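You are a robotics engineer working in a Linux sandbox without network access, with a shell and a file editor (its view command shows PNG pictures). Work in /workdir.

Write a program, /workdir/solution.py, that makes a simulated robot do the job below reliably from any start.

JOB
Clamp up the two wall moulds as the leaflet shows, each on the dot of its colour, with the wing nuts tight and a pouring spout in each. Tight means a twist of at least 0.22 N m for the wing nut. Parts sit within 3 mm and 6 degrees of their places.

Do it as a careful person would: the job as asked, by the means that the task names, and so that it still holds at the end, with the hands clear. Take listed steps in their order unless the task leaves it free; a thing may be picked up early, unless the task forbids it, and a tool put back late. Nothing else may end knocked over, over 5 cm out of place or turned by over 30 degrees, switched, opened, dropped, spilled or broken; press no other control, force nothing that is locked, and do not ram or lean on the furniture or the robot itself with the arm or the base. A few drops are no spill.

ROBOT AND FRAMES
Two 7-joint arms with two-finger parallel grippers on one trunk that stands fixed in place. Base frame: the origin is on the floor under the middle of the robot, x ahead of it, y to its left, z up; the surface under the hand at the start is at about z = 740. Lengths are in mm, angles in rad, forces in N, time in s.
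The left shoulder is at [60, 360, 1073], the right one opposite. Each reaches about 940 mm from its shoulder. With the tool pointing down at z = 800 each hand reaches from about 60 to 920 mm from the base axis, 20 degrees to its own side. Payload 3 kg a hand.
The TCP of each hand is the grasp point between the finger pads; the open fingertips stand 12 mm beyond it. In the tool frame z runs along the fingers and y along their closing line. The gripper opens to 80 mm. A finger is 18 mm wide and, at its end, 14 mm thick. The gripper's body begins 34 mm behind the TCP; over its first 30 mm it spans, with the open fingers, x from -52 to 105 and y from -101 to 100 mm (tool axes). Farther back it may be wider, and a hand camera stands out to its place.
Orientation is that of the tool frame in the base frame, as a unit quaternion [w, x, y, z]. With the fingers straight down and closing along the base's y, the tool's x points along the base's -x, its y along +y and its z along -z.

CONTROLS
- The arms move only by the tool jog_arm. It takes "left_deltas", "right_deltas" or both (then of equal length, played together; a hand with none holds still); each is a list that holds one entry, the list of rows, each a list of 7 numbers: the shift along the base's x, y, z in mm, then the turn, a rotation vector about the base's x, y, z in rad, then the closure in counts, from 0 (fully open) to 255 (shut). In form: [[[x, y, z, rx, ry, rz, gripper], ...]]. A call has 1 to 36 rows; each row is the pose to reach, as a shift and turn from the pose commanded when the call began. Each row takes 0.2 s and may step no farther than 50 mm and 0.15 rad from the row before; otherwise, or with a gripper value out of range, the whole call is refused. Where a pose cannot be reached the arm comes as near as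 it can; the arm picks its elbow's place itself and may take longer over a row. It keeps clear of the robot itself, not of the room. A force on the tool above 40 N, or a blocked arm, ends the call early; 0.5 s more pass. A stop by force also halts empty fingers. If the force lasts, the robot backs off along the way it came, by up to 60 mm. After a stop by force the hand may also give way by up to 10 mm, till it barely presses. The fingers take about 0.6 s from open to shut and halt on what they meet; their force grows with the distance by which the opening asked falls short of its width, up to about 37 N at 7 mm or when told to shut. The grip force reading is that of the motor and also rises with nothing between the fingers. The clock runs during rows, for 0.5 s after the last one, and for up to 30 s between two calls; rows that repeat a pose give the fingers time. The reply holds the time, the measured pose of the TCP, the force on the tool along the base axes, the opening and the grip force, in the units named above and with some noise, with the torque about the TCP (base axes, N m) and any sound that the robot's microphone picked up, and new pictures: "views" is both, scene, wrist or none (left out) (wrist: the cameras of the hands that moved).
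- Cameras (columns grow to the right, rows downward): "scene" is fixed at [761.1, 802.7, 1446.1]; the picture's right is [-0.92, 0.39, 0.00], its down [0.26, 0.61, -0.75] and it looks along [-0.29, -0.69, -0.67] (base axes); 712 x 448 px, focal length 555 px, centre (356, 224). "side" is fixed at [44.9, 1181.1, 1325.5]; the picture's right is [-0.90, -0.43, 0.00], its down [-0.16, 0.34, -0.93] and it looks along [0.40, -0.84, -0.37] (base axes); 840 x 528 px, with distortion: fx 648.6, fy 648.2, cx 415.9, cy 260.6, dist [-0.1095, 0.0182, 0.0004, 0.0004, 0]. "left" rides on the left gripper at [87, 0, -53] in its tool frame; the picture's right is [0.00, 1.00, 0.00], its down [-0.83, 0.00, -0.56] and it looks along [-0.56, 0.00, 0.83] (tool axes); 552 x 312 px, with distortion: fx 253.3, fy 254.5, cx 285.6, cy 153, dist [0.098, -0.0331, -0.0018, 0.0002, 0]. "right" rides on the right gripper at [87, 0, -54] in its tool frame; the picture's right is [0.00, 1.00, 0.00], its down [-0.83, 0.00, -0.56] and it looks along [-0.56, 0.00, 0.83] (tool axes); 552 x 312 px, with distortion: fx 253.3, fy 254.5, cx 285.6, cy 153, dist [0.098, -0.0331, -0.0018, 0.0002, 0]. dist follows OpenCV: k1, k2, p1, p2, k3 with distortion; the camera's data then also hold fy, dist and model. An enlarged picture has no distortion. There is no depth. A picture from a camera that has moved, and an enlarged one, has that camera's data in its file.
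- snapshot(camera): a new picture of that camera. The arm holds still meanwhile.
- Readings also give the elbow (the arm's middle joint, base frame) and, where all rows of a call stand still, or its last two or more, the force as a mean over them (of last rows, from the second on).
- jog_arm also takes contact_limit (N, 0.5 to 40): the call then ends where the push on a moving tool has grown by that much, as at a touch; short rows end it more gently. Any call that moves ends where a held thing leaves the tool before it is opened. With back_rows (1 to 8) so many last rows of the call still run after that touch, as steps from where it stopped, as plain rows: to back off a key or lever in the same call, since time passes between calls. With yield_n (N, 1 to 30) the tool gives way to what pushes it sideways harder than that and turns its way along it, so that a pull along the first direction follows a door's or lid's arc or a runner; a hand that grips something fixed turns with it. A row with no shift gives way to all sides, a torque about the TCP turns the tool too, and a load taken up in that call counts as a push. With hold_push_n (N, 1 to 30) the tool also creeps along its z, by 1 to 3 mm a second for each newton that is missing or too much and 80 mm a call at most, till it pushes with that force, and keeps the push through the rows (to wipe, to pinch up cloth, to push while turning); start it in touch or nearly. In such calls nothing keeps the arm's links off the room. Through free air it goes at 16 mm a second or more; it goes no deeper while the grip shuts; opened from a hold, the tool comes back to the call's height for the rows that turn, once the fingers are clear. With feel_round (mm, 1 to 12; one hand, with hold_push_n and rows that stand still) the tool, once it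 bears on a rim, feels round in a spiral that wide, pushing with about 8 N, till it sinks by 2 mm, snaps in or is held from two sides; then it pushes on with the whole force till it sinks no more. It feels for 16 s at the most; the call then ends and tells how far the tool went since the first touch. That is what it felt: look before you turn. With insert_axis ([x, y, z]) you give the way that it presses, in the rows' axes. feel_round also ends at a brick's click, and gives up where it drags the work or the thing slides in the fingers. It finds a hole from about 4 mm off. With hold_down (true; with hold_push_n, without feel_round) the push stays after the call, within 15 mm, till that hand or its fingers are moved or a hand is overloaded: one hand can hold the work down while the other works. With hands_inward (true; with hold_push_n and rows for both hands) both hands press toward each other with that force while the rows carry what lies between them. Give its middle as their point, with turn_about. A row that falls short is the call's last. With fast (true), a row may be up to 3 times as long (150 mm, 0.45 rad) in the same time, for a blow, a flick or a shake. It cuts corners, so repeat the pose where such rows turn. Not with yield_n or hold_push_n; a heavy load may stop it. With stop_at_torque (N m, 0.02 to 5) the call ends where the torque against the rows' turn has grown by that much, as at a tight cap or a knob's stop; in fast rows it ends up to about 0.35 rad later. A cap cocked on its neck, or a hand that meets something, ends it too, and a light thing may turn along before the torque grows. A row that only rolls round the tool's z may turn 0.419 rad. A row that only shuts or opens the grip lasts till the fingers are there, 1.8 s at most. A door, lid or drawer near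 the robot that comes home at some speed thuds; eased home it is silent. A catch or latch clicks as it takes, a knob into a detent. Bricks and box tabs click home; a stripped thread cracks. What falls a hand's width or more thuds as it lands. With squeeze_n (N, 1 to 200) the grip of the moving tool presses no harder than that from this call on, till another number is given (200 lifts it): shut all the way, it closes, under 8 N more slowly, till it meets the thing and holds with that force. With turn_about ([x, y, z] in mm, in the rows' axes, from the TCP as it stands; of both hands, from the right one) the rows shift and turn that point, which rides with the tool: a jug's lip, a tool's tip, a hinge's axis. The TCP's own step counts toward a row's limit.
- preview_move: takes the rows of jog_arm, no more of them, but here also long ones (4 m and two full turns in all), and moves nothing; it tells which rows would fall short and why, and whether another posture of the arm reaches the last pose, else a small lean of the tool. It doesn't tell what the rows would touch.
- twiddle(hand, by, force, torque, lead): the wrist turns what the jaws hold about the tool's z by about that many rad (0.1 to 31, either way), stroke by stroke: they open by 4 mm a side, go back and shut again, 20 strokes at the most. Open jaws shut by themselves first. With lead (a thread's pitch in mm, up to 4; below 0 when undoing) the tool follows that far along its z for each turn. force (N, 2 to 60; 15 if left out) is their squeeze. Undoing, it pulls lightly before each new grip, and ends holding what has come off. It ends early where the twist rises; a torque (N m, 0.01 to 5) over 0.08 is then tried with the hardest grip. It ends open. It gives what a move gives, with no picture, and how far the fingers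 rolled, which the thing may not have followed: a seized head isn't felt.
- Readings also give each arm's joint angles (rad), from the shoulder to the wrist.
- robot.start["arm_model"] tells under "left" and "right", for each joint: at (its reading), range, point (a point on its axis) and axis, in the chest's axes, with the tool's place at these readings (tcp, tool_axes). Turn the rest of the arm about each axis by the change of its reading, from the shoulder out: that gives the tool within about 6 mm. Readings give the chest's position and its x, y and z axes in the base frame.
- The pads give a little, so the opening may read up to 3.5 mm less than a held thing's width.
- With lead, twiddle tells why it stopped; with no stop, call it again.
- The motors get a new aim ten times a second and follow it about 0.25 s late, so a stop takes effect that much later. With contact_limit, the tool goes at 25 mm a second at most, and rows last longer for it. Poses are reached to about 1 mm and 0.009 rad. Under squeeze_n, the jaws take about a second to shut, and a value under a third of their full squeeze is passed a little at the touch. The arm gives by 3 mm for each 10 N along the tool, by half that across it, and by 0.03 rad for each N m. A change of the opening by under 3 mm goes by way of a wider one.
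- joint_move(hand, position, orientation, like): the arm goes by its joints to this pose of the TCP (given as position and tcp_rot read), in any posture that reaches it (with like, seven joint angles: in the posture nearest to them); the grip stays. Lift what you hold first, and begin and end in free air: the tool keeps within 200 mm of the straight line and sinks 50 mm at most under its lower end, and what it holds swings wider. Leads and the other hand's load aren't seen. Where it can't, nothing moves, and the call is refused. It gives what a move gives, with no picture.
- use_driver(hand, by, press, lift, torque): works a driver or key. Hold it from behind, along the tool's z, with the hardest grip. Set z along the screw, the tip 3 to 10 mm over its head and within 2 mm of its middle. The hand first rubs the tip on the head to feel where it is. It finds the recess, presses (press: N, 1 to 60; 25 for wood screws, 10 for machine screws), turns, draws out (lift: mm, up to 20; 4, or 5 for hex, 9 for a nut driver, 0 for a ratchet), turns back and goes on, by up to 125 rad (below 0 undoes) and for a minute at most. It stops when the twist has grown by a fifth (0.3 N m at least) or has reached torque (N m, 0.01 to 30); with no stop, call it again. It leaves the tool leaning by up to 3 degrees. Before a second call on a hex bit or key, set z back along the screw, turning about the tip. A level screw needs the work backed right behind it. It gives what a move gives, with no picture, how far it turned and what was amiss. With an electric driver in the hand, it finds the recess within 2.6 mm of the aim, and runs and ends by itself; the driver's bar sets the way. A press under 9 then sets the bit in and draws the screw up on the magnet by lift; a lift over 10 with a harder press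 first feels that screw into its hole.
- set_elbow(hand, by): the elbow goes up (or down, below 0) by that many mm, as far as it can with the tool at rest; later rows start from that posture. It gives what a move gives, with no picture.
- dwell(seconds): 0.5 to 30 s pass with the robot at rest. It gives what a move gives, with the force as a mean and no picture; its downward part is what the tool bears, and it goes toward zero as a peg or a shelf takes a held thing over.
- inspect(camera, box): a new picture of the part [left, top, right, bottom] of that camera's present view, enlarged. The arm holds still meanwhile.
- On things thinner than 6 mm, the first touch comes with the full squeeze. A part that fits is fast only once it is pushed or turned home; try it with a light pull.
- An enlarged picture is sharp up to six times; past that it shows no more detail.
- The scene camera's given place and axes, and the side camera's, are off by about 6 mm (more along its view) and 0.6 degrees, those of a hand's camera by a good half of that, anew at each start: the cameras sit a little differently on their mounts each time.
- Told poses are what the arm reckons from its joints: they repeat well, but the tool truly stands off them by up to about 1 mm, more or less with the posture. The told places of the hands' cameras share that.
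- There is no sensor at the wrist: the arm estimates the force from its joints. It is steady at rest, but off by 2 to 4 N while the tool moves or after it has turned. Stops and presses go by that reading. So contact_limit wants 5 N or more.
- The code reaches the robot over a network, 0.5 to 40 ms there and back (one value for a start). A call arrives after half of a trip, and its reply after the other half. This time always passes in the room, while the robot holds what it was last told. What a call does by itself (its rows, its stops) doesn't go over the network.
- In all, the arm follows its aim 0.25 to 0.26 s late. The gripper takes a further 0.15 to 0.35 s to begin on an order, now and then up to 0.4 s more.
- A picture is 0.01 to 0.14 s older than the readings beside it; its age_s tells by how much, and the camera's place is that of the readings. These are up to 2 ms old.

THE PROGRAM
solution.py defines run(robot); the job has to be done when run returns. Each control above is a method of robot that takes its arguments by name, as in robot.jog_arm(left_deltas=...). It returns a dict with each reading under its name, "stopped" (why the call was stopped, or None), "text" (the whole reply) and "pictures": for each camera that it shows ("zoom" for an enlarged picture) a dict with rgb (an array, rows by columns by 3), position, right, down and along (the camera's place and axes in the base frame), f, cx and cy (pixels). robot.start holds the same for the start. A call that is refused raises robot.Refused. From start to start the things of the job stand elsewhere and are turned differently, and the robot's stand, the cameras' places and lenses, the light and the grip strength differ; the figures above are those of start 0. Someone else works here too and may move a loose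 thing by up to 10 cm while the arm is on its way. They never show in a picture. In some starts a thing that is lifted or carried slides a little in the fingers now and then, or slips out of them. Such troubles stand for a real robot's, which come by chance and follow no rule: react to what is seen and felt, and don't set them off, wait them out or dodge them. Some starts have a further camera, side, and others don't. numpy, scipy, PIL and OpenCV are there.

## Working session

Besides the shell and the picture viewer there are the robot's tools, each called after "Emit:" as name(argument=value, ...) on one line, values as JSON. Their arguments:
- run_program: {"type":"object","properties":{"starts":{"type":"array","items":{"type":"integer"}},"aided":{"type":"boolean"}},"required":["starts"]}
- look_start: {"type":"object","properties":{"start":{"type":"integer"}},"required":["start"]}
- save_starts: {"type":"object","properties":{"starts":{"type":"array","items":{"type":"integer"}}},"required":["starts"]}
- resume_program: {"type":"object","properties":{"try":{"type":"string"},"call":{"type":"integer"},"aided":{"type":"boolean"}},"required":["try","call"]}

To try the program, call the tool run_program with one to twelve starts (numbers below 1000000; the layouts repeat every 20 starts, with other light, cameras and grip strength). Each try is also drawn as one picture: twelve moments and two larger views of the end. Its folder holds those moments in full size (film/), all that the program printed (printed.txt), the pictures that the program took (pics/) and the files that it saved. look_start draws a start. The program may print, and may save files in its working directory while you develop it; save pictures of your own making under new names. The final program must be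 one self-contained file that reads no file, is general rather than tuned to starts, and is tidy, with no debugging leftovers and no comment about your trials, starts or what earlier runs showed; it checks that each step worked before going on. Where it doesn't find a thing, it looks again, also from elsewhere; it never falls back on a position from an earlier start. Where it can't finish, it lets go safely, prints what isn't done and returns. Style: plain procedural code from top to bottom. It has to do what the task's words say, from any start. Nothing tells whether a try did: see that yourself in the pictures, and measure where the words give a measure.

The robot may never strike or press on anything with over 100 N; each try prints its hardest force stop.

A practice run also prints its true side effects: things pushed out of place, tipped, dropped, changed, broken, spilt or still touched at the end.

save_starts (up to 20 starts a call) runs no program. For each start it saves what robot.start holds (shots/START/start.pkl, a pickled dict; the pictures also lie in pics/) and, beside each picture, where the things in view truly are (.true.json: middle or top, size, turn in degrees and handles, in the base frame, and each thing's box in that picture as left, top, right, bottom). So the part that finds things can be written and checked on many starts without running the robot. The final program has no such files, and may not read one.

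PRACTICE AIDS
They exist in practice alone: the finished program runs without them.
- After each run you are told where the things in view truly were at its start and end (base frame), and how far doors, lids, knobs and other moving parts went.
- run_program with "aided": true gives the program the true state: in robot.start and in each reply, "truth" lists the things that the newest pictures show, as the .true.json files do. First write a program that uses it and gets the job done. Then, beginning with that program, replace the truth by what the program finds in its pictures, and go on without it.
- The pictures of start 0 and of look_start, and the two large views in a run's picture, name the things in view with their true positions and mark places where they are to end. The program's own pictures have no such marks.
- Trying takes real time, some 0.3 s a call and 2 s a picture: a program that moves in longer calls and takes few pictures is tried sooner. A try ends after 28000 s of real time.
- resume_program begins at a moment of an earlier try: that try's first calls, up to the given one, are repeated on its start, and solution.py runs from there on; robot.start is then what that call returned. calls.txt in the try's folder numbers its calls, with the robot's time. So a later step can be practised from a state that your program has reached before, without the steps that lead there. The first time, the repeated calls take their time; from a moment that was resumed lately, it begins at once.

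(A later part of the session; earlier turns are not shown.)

```bash
cd /workdir; cat src/a_head.py src/b_arm.py src/c_shape.py
```

```text
"""Clamp up two wall moulds: keyed halves, holed halves, bar, wing nuts, pouring spouts.

Lengths are in mm and angles in rad. A pose is a 4 x 4 matrix in the base frame.
"""
import itertools

import cv2
import numpy as np
from scipy.spatial import ConvexHull
from scipy.spatial.transform import Rotation

HANDS = ("left", "right")
SIDE = {"left": 1, "right": -1}
UP = np.array([0.0, 0.0, 1.0])
TABLE = 740.0
AREA_LOW, AREA_HIGH = np.array([200, -640]), np.array([1160, 720])

state = {}


class Trouble(Exception):
    """A step did not work; it may be tried again."""


def attempt(step, *arguments):
    """Does a step, and tells whether it worked."""
    try:
        step(*arguments)
    except (Trouble, state["robot"].Refused) as trouble:
        print(f"Setback: {trouble}")
        return False
    return True


# ---------------------------------------------------------------- poses

def shift(x=0.0, y=0.0, z=0.0):
    pose = np.eye(4)
    pose[:3, 3] = x, y, z
    return pose


def turn(x=0.0, y=0.0, z=0.0):
    pose = np.eye(4)
    pose[:3, :3] = Rotation.from_rotvec([x, y, z]).as_matrix()
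    return pose


def inv(pose):
    return np.linalg.inv(pose)


def apply(pose, points):
    return np.asarray(points, float) @ pose[:3, :3].T + pose[:3, 3]


def apply_all(poses, points):
    return points @ poses[:, :3, :3].transpose(0, 2, 1) + poses[:, None, :3, 3]


def rotvec(pose):
    return Rotation.from_matrix(pose[:3, :3]).as_rotvec()


def norm(vectors):
    return np.sqrt(np.einsum("...i,...i", vectors, vectors))


def unit(vectors):
    return vectors / np.maximum(norm(vectors), 1e-9)[..., None]


def yaw_of(pose):
    return np.arctan2(pose[1, 0], pose[0, 0])


def tilt_of(pose):
    return np.arccos(np.clip(pose[2, 2], -1, 1))


def wrap(angle, period=2 * np.pi):
    return (angle + period / 2) % period - period / 2


def nudge(pose, step):
    """The pose after a small shift and turn in its own axes."""
    return pose @ shift(*step[:3]) @ turn(*step[3:])


def grid(xs, ys, zs):
    return np.stack(np.meshgrid(xs, ys, zs, indexing="ij"), -1).astype(float)


def circle(count, whole=2 * np.pi):
    return np.arange(count) * whole / count


DOWN = turn(y=np.pi)
MOUNT = shift(86.6, 0, -53.3) @ turn(y=-0.597) @ turn(z=np.pi / 2)


# ---------------------------------------------------------------- arms

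def call(name, **arguments):
    reply = getattr(state["robot"], name)(**arguments)
    if "left_position" in reply:
        state["reading"] = reply
    return reply


def reading(hand, name):
    return np.array(state["reading"][f"{hand}_{name}"], float)


def tool_pose(hand):
    pose = shift(*reading(hand, "position"))
    pose[:3, :3] = Rotation.from_quat(np.roll(reading(hand, "tcp_rot"), -1)).as_matrix()
    return pose


def arm_model(start, hand):
    """Joint axes and tool pose of an arm in the base frame."""
    told = start["arm_model"][hand]
    chest = shift(*start["chest position"])
    chest[:3, :3] = np.transpose(start["chest axes"])
    tool = shift(*told["tcp"])
    tool[:3, :3] = np.transpose(told["tool_axes"])
    limits = np.array(told["range"]) + [0.15, -0.15]
    limits[3, 0] = 0.74  # short of the stretched elbow, where the arm loses its way
    limits[5, 0] = 0.25  # short of the stretched wrist
    return {"at": np.array(told["at"]), "limits": limits, "tool": chest @ tool,
            "points": apply(chest, told["point"]), "axes": unit(np.array(told["axis"]) @ chest[:3, :3].T)}


def forward(hand, joints):
    """Tool poses, joint axes and points on them, for rows of joint angles."""
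    arm = state["arms"][hand]
    motion = np.tile(np.eye(4), (len(joints), 1, 1))
    step = motion.copy()
    axes, points = [], []
    for axis, point, angle in zip(arm["axes"], arm["points"], (joints - arm["at"]).T):
        axes.append(motion[:, :3, :3] @ axis)
        points.append(motion[:, :3, :3] @ point + motion[:, :3, 3])
        step[:, :3, :3] = Rotation.from_rotvec(np.outer(angle, axis)).as_matrix()
        step[:, :3, 3] = point - step[:, :3, :3] @ point
        motion = motion @ step
    return motion @ arm["tool"], np.stack(axes, 1), np.stack(points, 1)


def solve_arm(hand, poses):
    """Elbow-up joint angles for tool poses, and which of the poses are in safe reach."""
    arm = state["arms"][hand]
    poses = np.reshape(poses, (-1, 4, 4))
    low, high = arm["limits"].T
    free = [0, 1, 3, 4, 5]
    joints = np.tile([0, 0.5, 0, 1.8, 0, 1.0, 0], (len(poses), 1))
    for _ in range(16):
        tool, axes, points = forward(hand, joints)
        miss = np.hstack([poses[:, :3, 3] - tool[:, :3, 3], 300 * (poses[:, :3, 2] - tool[:, :3, 2])])
        rates = np.concatenate([np.cross(axes, tool[:, None, :3, 3] - points),
                                300 * np.cross(axes, tool[:, None, :3, 2])], 2)[:, free]
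        step = np.linalg.solve(rates @ rates.transpose(0, 2, 1) + 25 * np.eye(5), rates @ miss[..., None])[..., 0]
        joints[:, free] += step / np.maximum(1, np.abs(step).max(1, keepdims=True) / 0.4)
        joints = np.clip(joints, low, high)
    have, want = tool[:, :3, 0], poses[:, :3, 0]
    roll = np.arctan2((np.cross(have, want) * axes[:, 6]).sum(1), (have * want).sum(1))
    middle = (low[6] + high[6]) / 2
    joints[:, 6] = middle + wrap(roll - middle)
    return joints, (norm(miss) < 0.5) & (joints[:, 6] > low[6]) & (joints[:, 6] < high[6])


def in_reach(hand, pose):
    return bool(solve_arm(hand, pose)[1].all())


def roll_sign(hand):
    """+1 where the last joint counts a roll about the tool's z as positive."""
    arm = state["arms"][hand]
    return np.sign(arm["axes"][6] @ arm["tool"][:3, 2])


def between(hand, start, end, fractions):
    """Poses on the straight way from start to end, rolling the way that the wrist allows."""
    first, last = solve_arm(hand, [start, end])[0][:, 6]
    roll = roll_sign(hand) * (last - first)
    rest = rotvec(end @ turn(z=-roll) @ inv(start))
    poses = []
    for part in fractions:
        pose = turn(*rest * part) @ start @ turn(z=roll * part)
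        pose[:3, 3] = start[:3, 3] + part * (end[:3, 3] - start[:3, 3])
        poses.append(pose)
    return poses


def send(hand, poses, gaps=None, free=False, **options):
    """One jog through the poses. The pose last ordered is kept up to date from where the tool lands in free air."""
    start = state["aim"][hand]
    gaps = gaps or [state["gap"][hand]] * len(poses)
    rows = [[*(pose[:3, 3] - start[:3, 3]).tolist(), *rotvec(pose @ inv(start)).tolist(),
             float(np.clip(255 * (1 - gap / 80), 0, 255))] for pose, gap in zip(poses, gaps)]
    reply = call("jog_arm", **{f"{hand}_deltas": [rows]}, **options)
    state["gap"][hand] = gaps[-1]
    off = inv(poses[-1]) @ tool_pose(hand)
    if reply["stopped"] or "hold_push_n" in options or "yield_n" in options:
        state["aim"][hand], state["landings"][hand] = tool_pose(hand), 0
    elif free:
        state["landings"][hand] = min(state["landings"][hand] + 1, 5)
        state["aim"][hand] = nudge(poses[-1], np.r_[off[:3, 3], rotvec(off)] / state["landings"][hand])
    else:
        state["aim"][hand] = poses[-1]
    return reply


def move(hand, *targets, stride=40.0, free=True, **options):
    """Straight moves through the targets, easing in and out, at most stride mm a row."""
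    poses = [state["aim"][hand]]
    for target in targets:
        rough = between(hand, poses[-1], target, np.linspace(0, 1, 9))
        angle = 8 * max(norm(rotvec(b @ inv(a))) for a, b in zip(rough, rough[1:]))
        count = int(1.3 * max(norm(target[:3, 3] - poses[-1][:3, 3]) / stride, angle / 0.13)) + 1
        even = np.arange(1, count + 1) / count
        poses += between(hand, poses[-1], target, even - 0.3 * np.sin(2 * np.pi * even) / (2 * np.pi))
    poses = poses[1:] + poses[-1:]
    while poses:
        start = state["aim"][hand]
        count = next((k for k, pose in enumerate(poses[:36]) if norm(rotvec(pose @ inv(start))) > 2.4), 36)
        reply = send(hand, poses[:count], free=free and len(poses) <= count, **options)
        if reply["stopped"]:
            break
        poses = poses[count:]
    return reply


def lift_elbow(hand):
    """Brings the elbow back up where it has crept to the side, toward the wall or the other arm."""
    if abs(reading(hand, "joint angles")[2]) > 0.33:
        call("set_elbow", hand=hand, by=120)
        state["aim"][hand], state["landings"][hand] = tool_pose(hand), 0


def grip(hand, gap, **options):
    return send(hand, [state["aim"][hand]], [gap], **options)

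# ---------------------------------------------------------------- shapes

def box(x0, x1, y0, y1, z0, z1):
    return np.array(list(itertools.product((x0, x1), (y0, y1), (z0, z1))), float)


def ring(radius, z, x=0.0, y=0.0, sides=24):
    angles = circle(sides)
    return np.column_stack([x + radius * np.cos(angles), y + radius * np.sin(angles), np.full(sides, z)])


def turned(profile, x=0.0, y=0.0, sides=24):
    """Corners of a round body, from pairs of radius and height."""
    return np.vstack([ring(radius, z, x, y, sides) for radius, z in profile])


def make_shape(bodies, marks=(), spacing=2.0, spin=1.0):
    """A thing made of convex bodies and of outlines on its faces, with points along all its edges."""
    solids, edges = [], []
    for corners in bodies:
        hull = ConvexHull(corners)
        middle = corners.mean(0)
        solids.append({"planes": np.unique(hull.equations.round(5), axis=0), "corners": corners,
                       "middle": middle, "radius": norm(corners - middle).max()})
        for face, neighbours in enumerate(hull.neighbors):
            for other in neighbours[neighbours > face]:
                one, two = hull.equations[face, :3], hull.equations[other, :3]
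                if one @ two < 0.9999:
                    a, b = corners[np.intersect1d(hull.simplices[face], hull.simplices[other])]
                    edges.append((a, b, one, two, one @ two < 0.88))
    for outline, facing in marks:
        edges += [(a, b, facing, facing, True) for a, b in zip(outline, np.roll(outline, -1, 0))]
    rows = []
    for a, b, one, two, sharp in edges:
        count = int(norm(b - a) / spacing + 0.93)
        rows += [(a + (b - a) * (k + 0.5) / count, unit(b - a), one, two, sharp) for k in range(count)]
    shape = dict(zip(("points", "ways", "one", "two", "sharp"), map(np.array, zip(*rows))))
    return {**shape, "solids": solids, "corners": np.vstack(bodies), "freedom": np.array([1, 1, 1, 1, 1, spin])}


def joined(pieces):
    """One shape from pairs of shape and pose."""
    whole = {"sharp": np.concatenate([shape["sharp"] for shape, _ in pieces]), "freedom": np.ones(6)}
    for key in ("points", "corners"):
        whole[key] = np.vstack([apply(pose, shape[key]) for shape, pose in pieces])
    for key in ("ways", "one", "two"):
        whole[key] = np.vstack([shape[key] @ pose[:3, :3].T for shape, pose in pieces])
    whole["solids"] = [{"planes": solid["planes"] @ inv(pose), "corners": apply(pose, solid["corners"]),
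                        "middle": apply(pose, solid["middle"]), "radius": solid["radius"]}
                       for shape, pose in pieces for solid in shape["solids"]]
    return whole


def skin(bodies, spacing):
    """Points all over the surfaces of convex bodies."""
    points = list(bodies)
    for corners in bodies:
        for face in corners[ConvexHull(corners).simplices]:
            count = int(2 * norm(face - np.roll(face, 1, 0)).max() / spacing) + 1
            shares = [(a, b, count - a - b) for a in range(count + 1) for b in range(count + 1 - a)]
            points.append(np.array(shares) @ face / count)
    points = np.vstack(points)
    return points[np.unique((points / spacing).round(), axis=0, return_index=True)[1]]


def skin_of(shape, spacing):
    return skin([solid["corners"] for solid in shape["solids"]], spacing)
```

```bash
cd /workdir; cat src/d_parts.py src/f_room.py src/i_plan.py
```

```text
STUDS = (-116.0, 0.0, 116.0)
DOTS = {"pink": -58.0, "blue": 58.0}
KEYS = ((33.2, -18.15), (-33.2, 18.15))
PLATE_TOP, STUD_TOP, HALF_HEIGHT, BAR_HEIGHT, BOARD_HEIGHT = 14.0, 72.0, 18.0, 12.0, 11.0
BAR_TOP = PLATE_TOP + 2 * HALF_HEIGHT + BAR_HEIGHT


def plate_shape():
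    bodies = [np.vstack([box(-145, 145, -45, 45, 0, 13), box(-144, 144, -44, 44, 1, PLATE_TOP)])]
    bodies += [turned([(2.95, PLATE_TOP), (2.95, 71), (2, STUD_TOP)], x, 0, 16) for x in STUDS]
    for dot, (x, y), a, b in itertools.product(DOTS.values(), ((30, 31), (46, 16)), (-1, 1), (-1, 1)):
        bodies.append(turned([(2.9, PLATE_TOP), (2.9, 18.7), (1.57, 21)], dot + a * x, b * y, 14))
    return make_shape(bodies, [(ring(12.95, PLATE_TOP, x), UP) for x in DOTS.values()], 3.0)


def keyed_shape(mirror):
    keys = [turned([(4.05, HALF_HEIGHT), (2.85, 23)], mirror * x, y) for x, y in KEYS]
    cavity = [(-25.2, -17.1), (25.2, -17.1), (25.2, 17.1), (20.5, 17.1), (-17, -7.2), (-25.2, -7.2)]
    outline = np.array([[mirror * x, y, HALF_HEIGHT] for x, y in cavity])
    return make_shape([box(-42.5, 42.5, -27.5, 27.5, 0, HALF_HEIGHT), *keys], [(outline, UP)])


def bore(radius, height, x=0.0):
    return [(ring(radius, height, x), UP), (ring(radius, 0, x), -UP)]


def holed_shape(mirror):
    sockets = [(ring(4.6, 0, mirror * x, y), -UP) for x, y in KEYS]
    return make_shape([box(-42.5, 42.5, -27.5, 27.5, 0, HALF_HEIGHT)], bore(5.23, HALF_HEIGHT) + sockets)


def nut_shape():
    wing = [(5.5, 3.2), (10.85, 3.2), (17.95, 12.9), (16.7, 20), (11, 20), (5.5, 10.3)]
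    wings = [np.array([[a * x, y, z] for x, z in wing for y in (-1.7, 1.7)]) for a in (-1, 1)]
    return make_shape([turned([(8, 0), (8, 11)]), *wings], bore(3.27, 11), 1.0)


def leaflet_shape():
    section = [(0, 0), (0, 3), (139.5, 265), (143, 263), (4, 0)]
    return make_shape([np.array([[x, y, z] for y, z in section for x in (-210, 210)], float)], spacing=5.0)


SHAPES = {
    "plate": plate_shape(),
    "pink keyed half": keyed_shape(1),
    "blue keyed half": keyed_shape(-1),
    "pink holed half": holed_shape(1),
    "blue holed half": holed_shape(-1),
    "bar": make_shape([box(-135, 135, -25, 25, 0, BAR_HEIGHT)],
                      [mark for x in STUDS for mark in bore(3.6, BAR_HEIGHT, x)]
                      + [mark for x in DOTS.values() for mark in bore(5.6, BAR_HEIGHT, x)], 3.0),
    "nut": nut_shape(),
    "spout": make_shape([turned([(3.75, 0), (4.4, 1.3), (4.4, 20)]), turned([(9, 20), (15, 32), (15, 46)])],
                        [(ring(13.66, 46), UP)], 1.5, spin=1e-3),
    "board": make_shape([box(-330, 330, -150, 150, 0, BOARD_HEIGHT), box(-310, -180, -135, -85, BOARD_HEIGHT, 37),
                         box(-90, -80, -100, -30, BOARD_HEIGHT, 23), box(80, 90, -100, -30, BOARD_HEIGHT, 23)],
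                        [(ring(5.5, 37, x, -110), UP) for x in (-280, -210)], 5.0),
    "leaflet": leaflet_shape(),
    "finger": make_shape([box(-9.7, 9.7, -0.5, 14.5, -7, 12.4),
                          np.vstack([box(-10, 10, 7, 16, -8, -6), box(-11, 11, 10, 27, -35, -26)])]),
}
HAND_BODIES = [np.vstack([box(-21, 21, -103, 103, -45, -32), box(-33, 33, -103, 103, -110, -80)]),
               box(-54, -25, -28, 28, -85, -42),
               np.array([[x, y, z] for x, z in ((98, -47), (112, -70), (86, -85), (70, -61)) for y in (-15, 15)], float),
               np.array([[x, y, z] for x, z in ((80, -66), (80, -80), (25, -88), (25, -100)) for y in (-6, 6)], float),
               turned([(47, -108), (92, -112), (92, -140), (60, -260)], sides=12)]

BODY_SKIN = np.vstack([skin(HAND_BODIES[:-1], 12), skin(HAND_BODIES[-1:], 30)])
FINGER_SKIN = skin_of(SHAPES["finger"], 4)

# The steps of the leaflet: each part with its place on the plate. The middle nut holds the bar level for the others.
PLACES = {
    **{f"{colour} keyed half": shift(x, 0, PLATE_TOP) for colour, x in DOTS.items()},
    **{f"{colour} holed half": shift(x, 0, PLATE_TOP + HALF_HEIGHT) for colour, x in DOTS.items()},
    "bar": shift(z=BAR_TOP - BAR_HEIGHT),
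    **{f"nut {k + 1}": shift(x, 0, STUD_TOP - 4) for k, x in enumerate(sorted(STUDS, key=abs))},
    **{f"spout {k + 1}": shift(x, 0, BAR_TOP - 20) for k, x in enumerate(DOTS.values())},
}
# The ways in which a part can lie on a level surface, the upright one first.
ATTITUDES = {
    "half": [turn(y=angle) for angle in (0, np.pi, np.pi / 2, -np.pi / 2)],
    "bar": [turn()],
    "plate": [turn()],
    "nut": [turn(x=angle) for angle in (0, np.pi / 2, 2.18, np.pi)] + [turn(x=1.6) @ turn(z=z) for z in (-0.36, 0.36)],
    "spout": [turn(x=angle) for angle in (0, 1.22, np.pi)],
}


def kind_of(name):
    return next(kind for kind in ("plate", "half", "bar", "nut", "spout", "board", "leaflet") if kind in name)


def is_small(name):
    return kind_of(name) in ("nut", "spout")


def named(word):
    return [name for name in PLACES if word in name]


def shape_of(name):
    return next(shape for kind, shape in SHAPES.items() if kind in name)


def resting(name, attitude, place):
    """The pose of a part that lies in this attitude with its middle over a place of a level surface."""
    corners = apply(attitude, shape_of(name)["corners"])
    low, high = corners.min(0), corners.max(0)
    return shift(*place) @ shift(*-(low + high)[:2] / 2, -low[2]) @ attitude


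def middle_of(name, pose):
    corners = shape_of(name)["corners"]
    return apply(pose, (corners.min(0) + corners.max(0)) / 2)


# ---------------------------------------------------------------- room to move

MARGIN_COSTS = {1: 3.0, 2: 1.0, 4: 0.3, 6: 0.0}
BODY_MARGIN = 10
CRUISE = TABLE + 95
PARK = {hand: shift(400, 450 * SIDE[hand], 1020) @ DOWN for hand in HANDS}


def things(names):
    """Shapes and poses of those of the named things whose poses are known."""
    return [(shape_of(name), state["poses"][name]) for name in names if name in state["poses"]]


def all_but(*names):
    return things(name for name in state["poses"] if name not in names)


def loose():
    """The parts that are known to lie about."""
    return [name for name in PLACES if name in state["poses"] and name not in state["placed"]]


def height_map(standing):
    """The height of the table and of the things that stand on it, for each square mm."""
    heights = np.full(AREA_HIGH - AREA_LOW, TABLE, np.float32)
    for shape, pose in standing:
        for solid in shape["solids"]:
            corners = apply(pose, solid["corners"])[:, :2]
            low, high = np.clip([np.floor(corners.min(0)), np.ceil(corners.max(0))], AREA_LOW, AREA_HIGH).astype(int)
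            planes = solid["planes"] @ inv(pose)
            rising = planes[:, 2] >= 0
            cuts = -(grid(*map(np.arange, low, high), 0)[:, :, 0] @ planes[:, :3].T + planes[:, 3])
            cuts /= planes[:, 2] + np.where(rising, 1e-9, -1e-9)
            top, bottom = cuts[..., rising].min(-1), cuts[..., ~rising].max(-1)
            window = heights[tuple(map(slice, low - AREA_LOW, high - AREA_LOW))]
            window[...] = np.where(top > bottom, np.maximum(window, top), window)
    return heights


def widened(heights, margin):
    steps = np.arange(-margin, margin + 1)
    return cv2.dilate(heights, (np.hypot(steps, steps[:, None]) < margin + 0.5).astype(np.uint8))


def height_at(heights, points):
    cells = np.clip((points[..., :2] - AREA_LOW + 0.5).astype(int), 0, AREA_HIGH - AREA_LOW - 1)
    return heights[cells[..., 0], cells[..., 1]]


def headroom(heights, points):
    """How far the lowest of the points is above what lies under it."""
    return (points[..., 2] - height_at(heights, points)).min(-1)


def on_table(points, border=0.0):
    """Which points are over the part of the table round the board where the work is done."""
    own = apply(inv(state["poses"]["board"]), points)
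    return (np.abs(own[..., :2]) < [580 - border, 400 - border]).all(-1)


def obstacles(*but, more=()):
    """Height maps of all but the named things, widened by each of the margins."""
    heights = height_map([*all_but(*but), *more])
    return {margin: widened(heights, margin) for margin in (0, *MARGIN_COSTS, BODY_MARGIN)}


def levelled(name, pose):
    """The pose tipped about the thing's middle into the nearest way in which it can lie on level ground."""
    up = max((pose[:3, :3] @ attitude[2, :3] for attitude in ATTITUDES[kind_of(name)]), key=lambda up: up[2])
    middle = shift(*middle_of(name, pose))
    return middle @ turn(*unit(np.cross(up, UP)) * np.arccos(min(up[2], 1))) @ inv(middle) @ pose


def settled(name, pose):
    """A measured pose, rid of the small errors that would have the part hover over the ground or sink into it."""
    ground, points = cv2.erode(height_map(things(["board"])), np.ones((5, 5))), skin_of(shape_of(name), 4)
    if abs(headroom(ground, apply(pose, points))) > 3.5:
        return pose
    if norm(apply(levelled(name, pose), points) - apply(pose, points)).max() < (3.5 if is_small(name) else 1.6):
        pose = levelled(name, pose)
    return shift(z=-headroom(ground, apply(pose, points))) @ pose


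def way_out(tools):
    """The direction along the pads that is nearest to straight up."""
    return unit(UP - tools[..., 2, 1, None] * tools[..., :3, 1])


def finger_skins(gaps):
    one = FINGER_SKIN + np.reshape(gaps, (-1, 1, 1)) * [0, 0.5, 0]
    return np.concatenate([one, one * [1, -1, 1]], 1)


def rate(tools, widths, maps):
    """What it costs each hand to stand at tool poses round things so wide (inf: no way), and the openings to use."""
    cramped, gaps = np.full(len(tools), np.inf), widths + 2.0
    clear = np.flatnonzero((tools[:, 2, 2] < -0.35) & (np.abs(tools[:, 2, 1]) < 0.5))
    body = apply_all(tools[clear], BODY_SKIN)
    clear = clear[(headroom(maps[BODY_MARGIN], body) > 3) & on_table(body[:, ::7]).all(1)]
    for margin, cost in MARGIN_COSTS.items():
        fingers = apply_all(tools[clear], finger_skins(widths[clear] + 2 * margin))
        fingers = np.hstack([fingers, fingers + 12 * way_out(tools[clear])[:, None]])
        clear = clear[headroom(maps[margin], fingers) > -0.5]
        cramped[clear], gaps[clear] = cost, widths[clear] + 2 * margin
    costs, clear = np.full((2, len(tools)), np.inf), np.flatnonzero(np.isfinite(cramped))
    for cost, hand in zip(costs, HANDS if len(clear) else ()):
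        joints, reached = solve_arm(hand, np.vstack([tools[clear], shift(z=90) @ tools[clear]]))
        across = -SIDE[hand] * apply_all(tools[clear], BODY_SKIN[::7])[..., 1]
        able = reached.reshape(2, -1).all(0) & (across.max(1) < 320)
        strain = 2 * np.maximum(0, 1.1 - joints[:len(clear), 3]) + (across.mean(1) + 600) / 2000
        cost[clear[able]] = (cramped[clear] + strain + np.arccos(-tools[clear, 2, 2].clip(-1, 1)))[able]
    return costs, gaps


def load_of(hand, tool):
    """Shape and pose of what the hand holds, if anything, with the tool at this pose."""
    return [(shape_of(name), tool @ seat) for holder, (name, seat, _) in state["held"].items() if holder == hand]


def cruise_room(hand, tools):
    """How far the hand and its load are above the height that is safe for free moves, at each tool pose."""
    load = [apply(pose, skin_of(shape, 12)) for shape, pose in load_of(hand, np.eye(4))]
    points = np.vstack([BODY_SKIN, *finger_skins([0, 40, 80])[:, ::3], *load])
    heights = np.maximum(cv2.dilate(height_map(all_but()), np.ones((27, 27))) + 10, CRUISE)
    return headroom(heights, apply_all(np.array(tools), points))


def parked(hand):
    return norm((state["aim"][hand] - PARK[hand])[:3, 3]) < 20


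def travel(hand, target):
    """Takes the hand to the target over the top of all that stands on the table, with the other hand parked."""
    other = HANDS[hand == "left"]
    if target is not PARK[hand] and not parked(other):
        travel(other, PARK[other])
    lift_elbow(hand)
    start = state["aim"][hand]
    way = np.array(between(hand, start, target, np.linspace(0, 1, 40)))
    level = (way[:, 2, 3] - cruise_room(hand, way)).max()
    corners = [shift(z=level - pose[2, 3]) @ pose for pose in (start, target) if pose[2, 3] < level - 1]
    for targets in ([*corners, target], [target]):
        if move(hand, *targets)["stopped"] or norm((tool_pose(hand) - target)[:3, 3]) > 25:
            break
        if norm((tool_pose(hand) - target)[:3, 3]) < 4:
            return
    raise Trouble(f"the {hand} hand did not get where it was sent ({state['reading']['stopped'] or 'it fell short'})")


# ---------------------------------------------------------------- choosing grasps

def pinches(name, width, points, yaws, pads):
    """Grasps that pinch a part at one of its points with one spot (x, z) of the pads, from any pitch that is possible.

    Points and spots come with a cost."""
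    hand, part = make_shape(HAND_BODIES, spacing=50), skin_of(shape_of(name), 1.2 if width < 40 else 4)
    grasps = []
    for (*point, one), yaw, pitch, (x, z, two) in itertools.product(points, yaws, circle(24), pads):
        tool = shift(*point) @ turn(z=yaw) @ turn(y=pitch) @ DOWN @ shift(-x, 0, -z)
        own = apply(inv(tool), part)
        gripped = np.r_[0, own[(np.abs(own[:, 0]) < 8.8) & (np.abs(own[:, 2] - 2.3) < 9.3), 1]]
        if max(abs(gripped.max() - width / 2), abs(gripped.min() + width / 2)) < 0.8 and all(
                (own[::9] @ solid["planes"][:, :3].T + solid["planes"][:, 3]).max(1).min() > 6 for solid in hand["solids"]):
            grasps.append((tool, width, one + two))
    return grasps


HUB_GRASP, SWEEP, NUT_GAP = 15.0, 1.9, 48.0
ACROSS = circle(2) + np.pi / 2
TIP_PADS = [(0, 4.4, 0), (0, 7, 0.4), (-4, 6.4, 0.2), (4, 6.4, 0.2), (-6, 8.5, 0.8), (6, 8.5, 0.8)]
# For each kind of part: the tool's poses in the part's axes, the widths between the pads and the costs.
GRASPS = {kind: tuple(map(np.array, zip(*grasps))) for kind, grasps in {
    "half": pinches("pink keyed half", 55.0, [(x, 0, 9, abs(x) / 30) for x in (0, -12, 12, -28, 28)], circle(2),
                    [(0, 5, 0), (0, 10, 0.5), (0, 13, 1.5), (0, 15.5, 3)]),
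    "bar": pinches("bar", 50.0, [(x, 0, 6, abs(x) / 20) for x in (0, -20, 20, -40, 40)], circle(2),
                   [(0, 7.5, 0), (0, 11, 1.5)]),
    "nut": pinches("nut", 16.0, [(0, 0, 6, 0)], circle(2), [(0, HUB_GRASP - 6, 0)])
    + pinches("nut", 3.4, [(x, 0, 16, 0.5) for x in (-14, 14)], circle(2), [(0, 9, 0), (0, 10.5, 1)])
    + pinches("nut", 36.0, [(0, 0, 13, 0)], ACROSS, TIP_PADS)
    + pinches("nut", 35.0, [(0, 0, 13, 1)], [*ACROSS - 0.36, *ACROSS + 0.36], TIP_PADS),
    "spout": pinches("spout", 30.0, [(0, 0, 39, 0)], circle(12), [(0, 2, 0), (0, 7, 0.5)]),
}.items()}


def stud_tool(hand, plate, name, angle, height=BAR_TOP):
    """The tool round a nut at this height on its stud, turned by an angle from the middle of the wrist's range."""
    yaw = angle - SIDE[hand] * np.pi / 2 - yaw_of(plate)
    return plate @ shift(PLACES[name][0, 3], 0, height + HUB_GRASP) @ turn(z=yaw) @ DOWN


def sweep_costs(plates, name, maps):
    """What it costs each hand to turn a nut, for each pose of the plate."""
    costs = []
    for k, hand in enumerate(HANDS):
        tools = np.array([stud_tool(hand, plate, name, angle) for plate in plates for angle in np.linspace(-SWEEP, SWEEP, 9)])
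        costs.append(rate(tools, np.full(len(tools), NUT_GAP), maps)[0][k].reshape(len(plates), -1).max(1))
    return np.array(costs)


def goals(name):
    """The poses on the plate that are all as good as the part's place. A nut is set on so that half a turn can follow."""
    if "nut" in name:
        yaws = circle(2) - yaw_of(state["poses"]["plate"])
    else:
        yaws = circle(1 if "keyed" in name else 12 if "spout" in name else 2)
    return np.array([PLACES[name] @ turn(z=yaw) for yaw in yaws])


def grasp_costs(poses, grasps, maps):
    """Costs (by hand, pose and grasp) and openings (by pose and grasp) for a part at each of the poses."""
    tools, widths, extra = grasps
    rated = [rate((some[:, None] @ tools).reshape(-1, 4, 4), np.tile(widths, len(some)), maps)
             for some in np.array_split(poses, len(poses) // 6 + 1)]
    costs, gaps = (np.hstack(parts) for parts in zip(*rated))
    return costs.reshape(2, len(poses), -1) + extra, gaps.reshape(len(poses), -1)


def goal_costs(name, grasps, maps, drop=0.0):
    """The same for a part at its goals. A nut has to be held by its hub, from above, with room to turn it."""
    plate = state["poses"]["plate"]
    costs, gaps = grasp_costs(shift(z=drop) @ plate @ goals(name), grasps, maps)
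    if "nut" in name:
        for cost, hand, sweep in zip(costs, HANDS, sweep_costs([plate], name, maps)):
            off = inv(stud_tool(hand, plate, name, np.pi / 2, PLACES[name][2, 3])) @ plate @ goals(name)[:, None] @ grasps[0]
            cost += np.where((off[..., 0, 0] > 0.8) & (off[..., 2, 2] > 0.975) & (norm(off[..., :2, 3]) < 7), sweep, np.inf)
    return costs, gaps


def rests(name, maps, every):
    """Pairs of poses on free, level ground near the robot: where the part can be let go, and how it then lies."""
    attitudes, points = ATTITUDES[kind_of(name)], skin_of(shape_of(name), 8)
    pairs = [(attitude, attitude) for attitude in attitudes["spout" in name:]]
    if kind_of(name) in ("nut", "half"):
        pairs += [(turn(*unit(rotvec(attitudes[2])) * tilt), turn()) for tilt in (-0.52, -0.26, 0.26, 0.52)]
    spots = grid(np.arange(400, 800, 20), np.arange(-440, 441, 20), 0).reshape(-1, 3)
    spots = spots[on_table(spots, 90)]
    spots[:, 2] = height_at(maps[0], spots)
    crowd = height_at(cv2.blur(maps[BODY_MARGIN], (120, 120)), spots) - spots[:, 2]
    spots = spots[np.argsort(norm(spots[:, :2] - [560, 0]) + 25 * np.abs(crowd))]
    spots, lowest, result = spots[spots[:, 2] < TABLE + BOARD_HEIGHT + 2], cv2.erode(maps[0], np.ones((21, 21))), []
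    for (put, rest), yaw in itertools.product(pairs if every else pairs[:1], circle(8)):
        under = apply(resting(name, turn(z=yaw) @ put, np.zeros(3)), points) + spots[:, None]
        free = spots[height_at(maps[BODY_MARGIN], under).max(1) < height_at(lowest, under).min(1) + 1]
        for spot in [*free[:1], *free[norm(free - free[:1]) > 150][:1]]:
            result.append([resting(name, turn(z=yaw) @ attitude, spot) for attitude in (put, rest)])
    if not result:
        raise Trouble(f"there is no room to put the {name} down")
    return np.array(result)


def plan(name, direct=True):
    """Hand, grasp and stops for a part, or None if it cannot be gripped.

    Stops are the poses, with their onward costs, at which it may be put down if it cannot go to its place at once."""
    maps, grasps = obstacles(name), GRASPS[kind_of(name)]
    here = grasp_costs(state["poses"][name][None], grasps, maps)[0][:, 0] + state["misgivings"][name]
    onward = goal_costs(name, grasps, obstacles(*loose()))[0].min(1)
    total, stops = here + onward + (0 if direct else np.inf), None
    for every in (False, True):
        if np.isfinite(here.min() + onward.min()) and total.min() > here.min() + (30 if every else 7):
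            pairs = rests(name, maps, every)
            put, take = (grasp_costs(pairs[:, k], grasps, maps)[0] for k in (0, 1))
            for _ in range(4):
                rest = (take + onward[:, None]).min((0, 2)) + 4 + 4 * norm((pairs[:, 0] - pairs[:, 1])[:, :3, 2])
                by_stop = (put + rest[:, None]).min(1)
                onward = np.minimum(onward, by_stop)
            if (here + by_stop).min() < total.min():
                total, stops = here + by_stop, (pairs[:, 0], rest)
    hand, grasp = np.unravel_index(np.minimum(total, here + 1000).argmin(), total.shape)
    return (HANDS[hand], grasp, stops) if np.isfinite(here).any() else None


def graspable(name, maps):
    return np.isfinite(grasp_costs(state["poses"][name][None], GRASPS[kind_of(name)], maps)[0]).any()


def slides(name, maps, borne):
    """Poses to which a thing can be slid in a straight line: along an edge, or till this share of it is on level ground."""
    pose = state["poses"][name]
    level, lowest = levelled(name, pose), cv2.erode(maps[0], np.ones((3, 3)))
    points, poses = apply(level, skin_of(shape_of(name), 5)), []
    for angle in circle(24):
        offsets = np.outer(np.arange(0, 160, 5), turn(z=angle)[:3, 0])
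        ground = height_at(lowest, points + offsets[:, None])
        blocked = np.cumsum(np.diff(ground.max(1)) > 2)
        for k in (k for k in (3, 4, 5, 6, 8, 10, 13, 18, 24, 30) if not blocked[k]):
            if (ground[k] > ground[k].max() - 2).mean() >= borne:
                poses.append(shift(*offsets[k]) @ shift(z=ground[k].max() - points[:, 2].min()) @ level)
            elif borne < 1 and (np.abs(ground[k] - ground[0]) < 2).mean() > 0.95:
                poses.append(shift(*offsets[k]) @ pose)
    return np.array(poses)
```

```bash
cd /workdir; cat src/j_hands.py src/z_run.py
```

```text
# ---------------------------------------------------------------- picking up and putting down

# How far each kind of part goes down from where it first meets its pins, keys, studs or hole.
ENTRIES = {"keyed": 7.0, "holed": 5.0, "bar": 22.0, "nut": 4.0, "spout": 20.0}
# How far a part may sink when it is let go because the fingertips have touched down first.
DROP = 2.5


def corners_of(name, pose):
    return apply(pose, shape_of(name)["corners"])


def above(hand, tool):
    return shift(z=max(55, -cruise_room(hand, [tool])[0])) @ tool


def drawn_back(tool):
    return shift(*25 * way_out(tool)) @ tool


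def rise(hand):
    back = drawn_back(state["aim"][hand])
    return move(hand, back, above(hand, back), stride=14, free=False)


def feel(hand, target, limit=8.0, pace=1.0):
    """Goes toward the target in short rows till something is touched, and tells whether it was."""
    start = state["aim"][hand]
    count = int(min(norm((target - start)[:3, 3]) / pace + 1, 36))
    return bool(send(hand, between(hand, start, target, np.arange(1, count + 1) / count), contact_limit=limit)["stopped"])


def arrive(hand, tool):
    """Feels the way to a tool pose, and tells whether the hand got there."""
    return any(not feel(hand, tool, 9, 2.5) or norm((tool_pose(hand) - tool)[:3, 3]) < 3 for _ in range(2))


def last_look(hand, name):
    """Makes sure that a thing under the hand still lies where it did, if enough of it shows from there."""
    pose = state["poses"][name]
    shape, others = (assembly(), all_but(name, *state["placed"])) if name == "plate" else (shape_of(name), all_but(name))
    view = picture(hand, corners_of(name, pose), 20)
    if len(seen_edges(view, shape, pose, others)) > 60 and not accept(
            name, [best_fit(shape, [[pose]], [view], others, spread=3, leeway=(3, 3, 3, 0.1, 0.1, 0.1))], 0.42):
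        raise Trouble(f"the {name} is no longer where it was")


def reach_for(hand, name, grasp, gap):
    """Brings the fingers to just above their place on a thing, and gives that place."""
    state["handled"] = name
    travel(hand, above(hand, drawn_back(state["poses"][name] @ grasp)))
    grip(hand, gap)
    last_look(hand, name)
    move(hand, drawn_back(state["poses"][name] @ grasp), stride=14)
    last_look(hand, name)
    move(hand, drawn_back(state["poses"][name] @ grasp))
    return state["poses"][name] @ grasp


def take_hold(hand, tool, width, squeeze=200):
    """Feels the way to the tool pose and shuts the fingers there. Tells whether they hold a thing so wide."""
    gap = state["gap"][hand]
    if not arrive(hand, tool):
        return False
    grip(hand, 0, squeeze_n=squeeze)
    held = fills(hand, width)
    if not held:
        grip(hand, gap)
    return held


def fills(hand, width):
    return max(width - 4.5, 0.8) < reading(hand, "opening") < width + 2.5


def measure_seat(hand):
    """Sees how the part sits in the fingers now. Where too little of it shows, it is taken to sit as before."""
    name, seat, width = state["held"][hand]
    if not fills(hand, width):
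        raise Trouble(f"the {name} has slipped from the fingers")
    views = [picture(hand, corners_of(name, tool_pose(hand) @ seat), 25)]
    shape, tool = shape_of(name), views[0]["tool"]
    if not is_small(name):  # the flat pads keep flat sides from rolling
        shape = {**shape, "freedom": np.array([1, 1, 1, 1e-3, 1, 1])}
        seat = seat @ turn(x=np.arctan(seat[1, 2] / seat[1, 1]))
    slid = [[tool @ turn(y=pitch) @ shift(x, 0, z) @ seat for x in (-7, 0, 7) for z in (-3, 0, 3, 6)]
            for pitch in np.linspace(-0.5, 0.5, 11)]
    if "nut" in name:
        slid += [[tool @ shift(z=z) @ seat @ turn(z=yaw) for z in (0, 3)] for yaw in np.linspace(-0.5, 0.5, 9)]
    same, other = (best_fit(shape, groups, views, spread=4.5, grain=0.6 if "nut" in name else 1)
                   for groups in ([[tool @ seat]], slid))
    pose, hits = other if merit(other) > merit(same) and other[1].mean() > same[1].mean() + 0.05 else same
    if hits.mean() > (0.55 if is_small(name) else 0.42) and hits.sum() > 45:
        state["held"][hand] = name, inv(tool) @ pose, width


def held_grasp(hand):
    _, seat, width = state["held"][hand]
    return inv(seat)[None], np.array([width]), 0


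def pick(hand, name, number):
    grasp, width, _ = (values[number] for values in GRASPS[kind_of(name)])
    gap = rate((state["poses"][name] @ grasp)[None], width[None], obstacles(name))[1][0]
    tool = reach_for(hand, name, grasp, gap)
    if not take_hold(hand, tool, width, 25 if "spout" in name else 200):
        state["misgivings"][name] += 3 * (norm((GRASPS[kind_of(name)][0] - grasp)[:, :3, 3]) < 5)
        raise Trouble(f"the fingers did not get hold of the {name}")
    seat = inv(tool_pose(hand)) @ state["poses"].pop(name)
    state["held"][hand], state["tries"] = (name, seat, width), 0
    rise(hand)
    measure_seat(hand)


def hover(hand, pose, lift):
    """Brings the held part to a pose, lifted by a vector, and gives the opening with which to let go there."""
    maps = obstacles()
    for stage in ("above", "near", "there"):
        costs, gaps = grasp_costs(shift(z=DROP) @ pose[None], held_grasp(hand), maps)
        if np.isinf(costs[HANDS.index(hand)]).all():
            raise Trouble(f"the {state['held'][hand][0]} sits badly in the fingers")
        tool = shift(*lift) @ pose @ inv(state["held"][hand][1])
        if stage == "above":
            travel(hand, above(hand, shift(z=-25) @ tool))
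        elif move(hand, tool, stride=12)["stopped"]:
            raise Trouble(f"the {hand} hand was stopped ({state['reading']['stopped']})")
        if stage != "there":
            measure_seat(hand)
    return gaps[0, 0]


def let_go(hand, gap):
    name, seat, _ = state["held"].pop(hand)
    state["poses"][name] = tool_pose(hand) @ seat
    grip(hand, gap)
    rise(hand)


def set_down(hand, poses, onward):
    """Puts the held part down at the cheapest of the poses, and sees how it lies."""
    name = state["held"][hand][0]
    costs = grasp_costs(shift(z=DROP) @ poses, held_grasp(hand), obstacles())[0][HANDS.index(hand), :, 0] + onward
    if np.isinf(costs).all():
        raise Trouble(f"the {name} cannot be put down as it sits in the fingers")
    pose = poses[costs.argmin()]
    gap = hover(hand, pose, 10 * UP)
    feel(hand, shift(z=-4) @ pose @ inv(state["held"][hand][1]), 6)
    let_go(hand, gap)
    look_again(name)


def put_away(hand):
    """Lowers what the hand holds onto free ground by touch alone, and lets go."""
    name, seat, _ = state["held"][hand]
    tools = np.array([shift(*middle_of(name, pose)[:2], CRUISE) @ turn(z=yaw_of(pose @ inv(seat) @ DOWN)) @ DOWN
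                      for pose in rests(name, obstacles(), every=False)[:, 0]])
    costs = rate(shift(z=-65) @ tools, np.full(len(tools), 68), obstacles())[0][HANDS.index(hand)]
    travel(hand, above(hand, tools[costs.argmin()]))
    for _ in range(3):
        if feel(hand, shift(z=-90) @ state["aim"][hand], 8, 2.5):
            break
    let_go(hand, min(reading(hand, "opening") + 24, 80))


def sink(hand, home, axis):
    """Lowers the held part along an axis, feeling round for the way where it catches. Tells whether it gets home."""
    def short():
        return (tool_pose(hand) - home)[:3, 3] @ axis

    progress = np.inf
    for _ in range(7):
        if progress < 1:
            send(hand, [state["aim"][hand]] * 3, hold_push_n=8, feel_round=3.5, insert_axis=(-axis).tolist())
        before = short()
        touched = feel(hand, shift(*-(before + 6) * axis) @ state["aim"][hand])
        if short() < 1.5 or not fills(hand, state["held"][hand][2]):
            return touched and short() > -4.5 and fills(hand, state["held"][hand][2])
        progress = before - short()
    return False


def put_in(hand, goal):
    """Puts the held part into its place on the plate, and gives the opening to let go with."""
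    name = state["held"][hand][0]
    for yaw in (0, 0.007, -0.007):
        sight_plate(hand, state["poses"]["plate"] @ goal @ inv(state["held"][hand][1]), goal, 150 if name == "bar" else 70)
        place = state["poses"]["plate"] @ goal @ turn(z=yaw)
        gap = hover(hand, place, next(depth + 5 for word, depth in ENTRIES.items() if word in name) * place[:3, 2])
        start = state["aim"][hand]
        if sink(hand, place @ inv(state["held"][hand][1]), place[:3, 2]):
            return gap
        move(hand, shift(z=(start - state["aim"][hand])[2, 3]) @ state["aim"][hand], stride=6)
    raise Trouble(f"the {name} does not go into its place")


def nearest_goal(name):
    """The goal that is nearest to where a part lies, and how far its corners are from it."""
    own, corners = inv(state["poses"]["plate"]) @ state["poses"][name], shape_of(name)["corners"]
    if is_small(name):
        goal = PLACES[name] @ turn(z=yaw_of(own))
        goal[2, 3] = np.clip(own[2, 3], BAR_TOP, STUD_TOP - 2) if "nut" in name else goal[2, 3]
    else:
        goal = max(goals(name), key=lambda goal: goal[:3, 0] @ own[:3, 0])
    return goal, norm(apply(own, corners) - apply(goal, corners)).max()


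def check_placed(name):
    """Counts the part as placed if it is seen in its place, and tells whether it is."""
    views, plate = look_again(name), state["poses"]["plate"]
    dragged = shift(*(state["poses"][name] - plate @ nearest_goal(name)[0])[:2, 3]) @ plate
    refit_plate(views, things([name]), [dragged])
    goal, miss = nearest_goal(name)
    if miss < 3.5:
        state["placed"][name] = goal
    return miss < 3.5


# ---------------------------------------------------------------- sliding what cannot be lifted

RUN_UP = 8.0
LEANS = np.array([turn(z=yaw) @ turn(y=pitch) @ DOWN for yaw in circle(24) for pitch in np.linspace(-0.9, 0.9, 13)])


def handles():
    """Tool poses and widths for a hold on the plate's middle stud, or on the nut that is on it."""
    if "nut 1" in state["placed"]:
        tools, widths, extra = GRASPS["nut"]
        return state["poses"]["nut 1"] @ tools[extra < 0.5], widths[extra < 0.5]
    point = apply(state["poses"]["plate"], [0, 0, STUD_TOP + 5 if "bar" in state["placed"] else 62])
    return shift(*point) @ LEANS, np.full(len(LEANS), 6.0)


def behind(name, ahead):
    """Tool poses and widths for shut fingertips just behind a part's middle: low down, or high up to tip it over."""
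    pose, axes = state["poses"][name], turn(z=np.arctan2(ahead[1], ahead[0]))
    frame = shift(*middle_of(name, pose)[:2]) @ axes
    part = apply(inv(frame) @ pose, skin_of(shape_of(name), 3))
    rear = part[(np.abs(part[:, 1]) < 15) & (part[:, 0] < 0)]
    tools, steep = [], not is_small(name) and abs(pose[2, 2]) < 0.7
    tips = [rear[:, 2].max() - 8] if steep else [part[:, 2].min() + 5, max(part[:, 2].min() + 14, rear[:, 2].min() + 5)]
    for lean, tip in itertools.product(LEANS, tips):
        fingers = apply(lean, finger_skins(0)[0])
        lift = tip - fingers[:, 2].min()
        fingers = fingers[fingers[:, 2] + lift < rear[:, 2].max()]
        if tip < rear[:, 2].max() - 5:
            x, y, _ = fingers[fingers[:, 0] > fingers[:, 0].max() - 1.5].mean(0)
            tools.append(frame @ shift(rear[:, 0].min() - RUN_UP - x, -y, lift) @ lean)
    return np.reshape(tools, (-1, 4, 4)), np.zeros(len(tools))


def slide(name, ends, costs):
    """Slides a thing to the cheapest of the poses: the plate by its middle stud, a part by a push from the side."""
    pose, pushed = state["poses"][name], name != "plate"
    ways = np.array([middle_of(name, end) - middle_of(name, pose) for end in ends]) * [1, 1, 0]
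    later = obstacles(name) if pushed else obstacles(name, *state["placed"])
    first = obstacles() if pushed else obstacles(name, "nut 1")
    costs, choices = costs + norm(ways) / 30, []
    for k in np.argsort(costs):
        if any(choice[0] < costs[k] + 1.5 for choice in choices):
            break
        tools, widths = behind(name, ways[k]) if pushed else handles()
        way = ways[k] + pushed * RUN_UP * unit(ways[k])
        total = costs[k] + rate(tools, widths, first)[0]
        total += sum(rate(shift(*way * part) @ tools, widths, later)[0] for part in (0.33, 0.67, 1)) / 3
        hand, number = np.unravel_index(total.argmin(), total.shape)
        choices.append((total.min(), HANDS[hand], inv(pose) @ tools[number], widths[number], way, ends[k]))
    cost, hand, grasp, width, way, end = min(choices, key=lambda choice: choice[0])
    if np.isinf(cost):
        raise Trouble(f"the {name} cannot be got at")
    tool = reach_for(hand, name, grasp, 0 if pushed else width + 14)
    if not (arrive(hand, tool) if pushed else take_hold(hand, tool, width)):
        raise Trouble(f"the fingers did not get at the {name}")
    target = shift(*way) @ state["aim"][hand]
    feel(hand, target, 18 if pushed else 25, 3)
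    state["poses"][name] = shift(*(tool_pose(hand) - target)[:2, 3]) @ end
    if pushed:
        move(hand, shift(*-4 * unit(way)) @ state["aim"][hand], free=False)
    else:
        grip(hand, width + 14)
    rise(hand)


# ---------------------------------------------------------------- the job

def begin(robot):
    state.update(robot=robot, reading=robot.start, poses={}, placed={}, held={}, handled=None, tries=0)
    state.update(calibrated=False, down=set(), tight=set())
    state["misgivings"] = {name: np.zeros(len(GRASPS[kind_of(name)][0])) for name in PLACES}
    state["arms"] = {hand: arm_model(robot.start, hand) for hand in HANDS}
    state["lens"] = {hand: robot.start["pictures"][hand] for hand in HANDS}
    state["aim"] = {hand: tool_pose(hand) for hand in HANDS}
    state["mount"], state["gap"], state["landings"] = (dict.fromkeys(HANDS, value) for value in (MOUNT, 80.0, 1))


def to_do():
    """The parts that still need work, in order. Nuts that have been eased are tightened again before the spouts go in."""
    names = [name for name in PLACES if name not in (state["tight"] if "nut" in name else state["placed"])]
    return sorted(names, key=lambda name: ("spout" in name, name in state["down"]))


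def share_out():
    """Names like parts so that each goes to the place on its own side, or stays in the place where it is."""
    def cost(poses):
        ways = np.array([norm((state["poses"]["plate"] @ PLACES[name] - pose)[:2, 3]) for name, pose in zip(names, poses)])
        return (ways ** 2 + 1e6 * (ways > 6)).sum()

    for kind in ("nut", "spout"):
        names = [name for name in loose() if kind in name]
        state["poses"].update(zip(names, min(itertools.permutations(pose for _, pose in things(names)), key=cost)))


def turning_costs(plates, spare):
    """What it costs to turn all nuts for each pose of the plate, with so much reach to spare."""
    maps = obstacles("plate", *PLACES)
    return np.max([sweep_costs(shift(spare) @ plates, name, maps).min(0) for name in named("nut")], 0)


def bring_plate_near():
    """Slides the plate to where all nuts can be turned, or clears away a part that stops it from going there."""
    for spare, other in itertools.product((9, 5), (None, *loose())):
        ends = slides("plate", obstacles("plate", other, *state["placed"]), 1)
        if len(ends) and np.isfinite(costs := turning_costs(ends, spare)).any():
            if other:
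                return fetch(other, direct=False)
            slide("plate", ends, costs)
            return survey()
    raise Trouble("the plate cannot be brought into reach")


def in_the_way(current):
    """A part that should be moved early: it lies on the plate, or the clamped moulds would shut it in."""
    plate = state["poses"]["plate"]
    for name in loose():
        before = [(shape_of(part), plate @ PLACES[part]) for part in itertools.takewhile(name.__ne__, PLACES)]
        over = (np.abs(apply(inv(plate) @ state["poses"][name], skin_of(shape_of(name), 8)))[:, :2] < [140, 38]).all(1)
        near = norm((state["poses"][name] - plate)[:3, 3]) < 280
        if name != current and (over.any() or near and not graspable(name, obstacles(*loose(), more=before))
                                and graspable(name, obstacles(name))):
            return name
    return None


def fetch(name, direct=True):
    """Does one move toward holding a part as its place needs: picks it up, puts it down anew, or gets at it."""
    route, maps, grasps = plan(name, direct), obstacles(name), GRASPS[kind_of(name)]
    if route:
        hand, number, stops = route
        pick(hand, name, number)
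        if stops:
            set_down(hand, *stops)
        return
    for other in loose():
        if other != name and graspable(name, obstacles(name, other)) and graspable(other, obstacles(other)):
            return fetch(other, direct=False)
    ends = slides(name, maps, 0.65)
    if not len(ends):
        raise Trouble(f"the {name} is hemmed in")
    costs = sum(grasp_costs(shift(spare) @ ends, grasps, maps)[0].min((0, 2)) for spare in (0, 10))
    pose = state["poses"][name]
    x, y, z = np.abs(unit([middle_of(name, end) - middle_of(name, pose) for end in ends] * (1 - UP)) @ pose[:3, :3]).T
    slide(name, ends, np.minimum(costs, 20 + norm(ends[:, :2, 3] - [560, 0]) / 8) + 8 * (x * y - z))
    look_again(name)


def set_aside(hand):
    pairs = rests(state["held"][hand][0], obstacles(), every=True)
    set_down(hand, pairs[:, 0], 8 * norm((pairs[:, 0] - np.eye(4))[:, :3, 2]))


def deliver(hand, name):
    """Puts the held part into its place, or down on the table if it cannot go there as it sits in the fingers."""
    held = state["held"][hand][0]
    costs = goal_costs(held, held_grasp(hand), obstacles(), DROP)[0][HANDS.index(hand), :, 0]
    if held != name or np.isinf(costs).all():
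        return set_aside(hand)
    gap = put_in(hand, goals(name)[costs.argmin()])
    if "nut" in name:
        start_nut(hand)
        return screw(hand, name)
    let_go(hand, gap)
    if not check_placed(name):
        raise Trouble(f"the {name} does not sit in its place")


def advance(name):
    """Does the next thing that is needed to get the part into its place."""
    share_out()
    if state["held"]:
        deliver(next(iter(state["held"])), name)
    elif missing([name]):
        raise Trouble(f"the {name} has not been found")
    elif "spout" not in name and np.isinf(turning_costs([state["poses"]["plate"]], 0 if state["placed"] else 4)):
        bring_plate_near()
    elif name in state["placed"]:
        screw(go_to_nut(name), name)
    elif nearest_goal(name)[1] > 6 or not check_placed(name):
        other = in_the_way(name)
        fetch(other or name, direct=other is None)


def free_hands(keep):
    """Opens fingers that are shut on a fixed thing and puts away what is held, unless it may be kept and sits well."""
    for hand in HANDS:
        opening = reading(hand, "opening")
        if opening < 0.8:
            state["held"].pop(hand, None)
        elif hand not in state["held"] and state["gap"][hand] == 0:
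            grip(hand, min(opening + 12, 80))
        elif hand in state["held"] and not (keep and fills(hand, state["held"][hand][2])):
            put_away(hand)


def recover(setbacks):
    """After a setback, a part that is still held gets two more tries; otherwise the table is looked over anew."""
    call("dwell", seconds=1)
    state["tries"] += 1
    free_hands(keep=state["tries"] < 3)
    if not state["held"]:
        survey((0, 0, -60, 50, -30, 25)[setbacks % 6])


def run(robot):
    begin(robot)
    setbacks, sure = dict.fromkeys(PLACES, 0), False
    for _ in range(200):
        name = next(iter(to_do()), None)
        if name is None or setbacks[name] > 14:
            break
        sure = attempt(advance, name) if sure else attempt(recover, setbacks[name])
        setbacks[name] += not sure
    attempt(free_hands, False)
    for hand in sorted(HANDS, key=parked):
        attempt(travel, hand, PARK[hand])
    print(f"Not done: {', '.join(to_do())}" if to_do() else "Both moulds are clamped up.")
```

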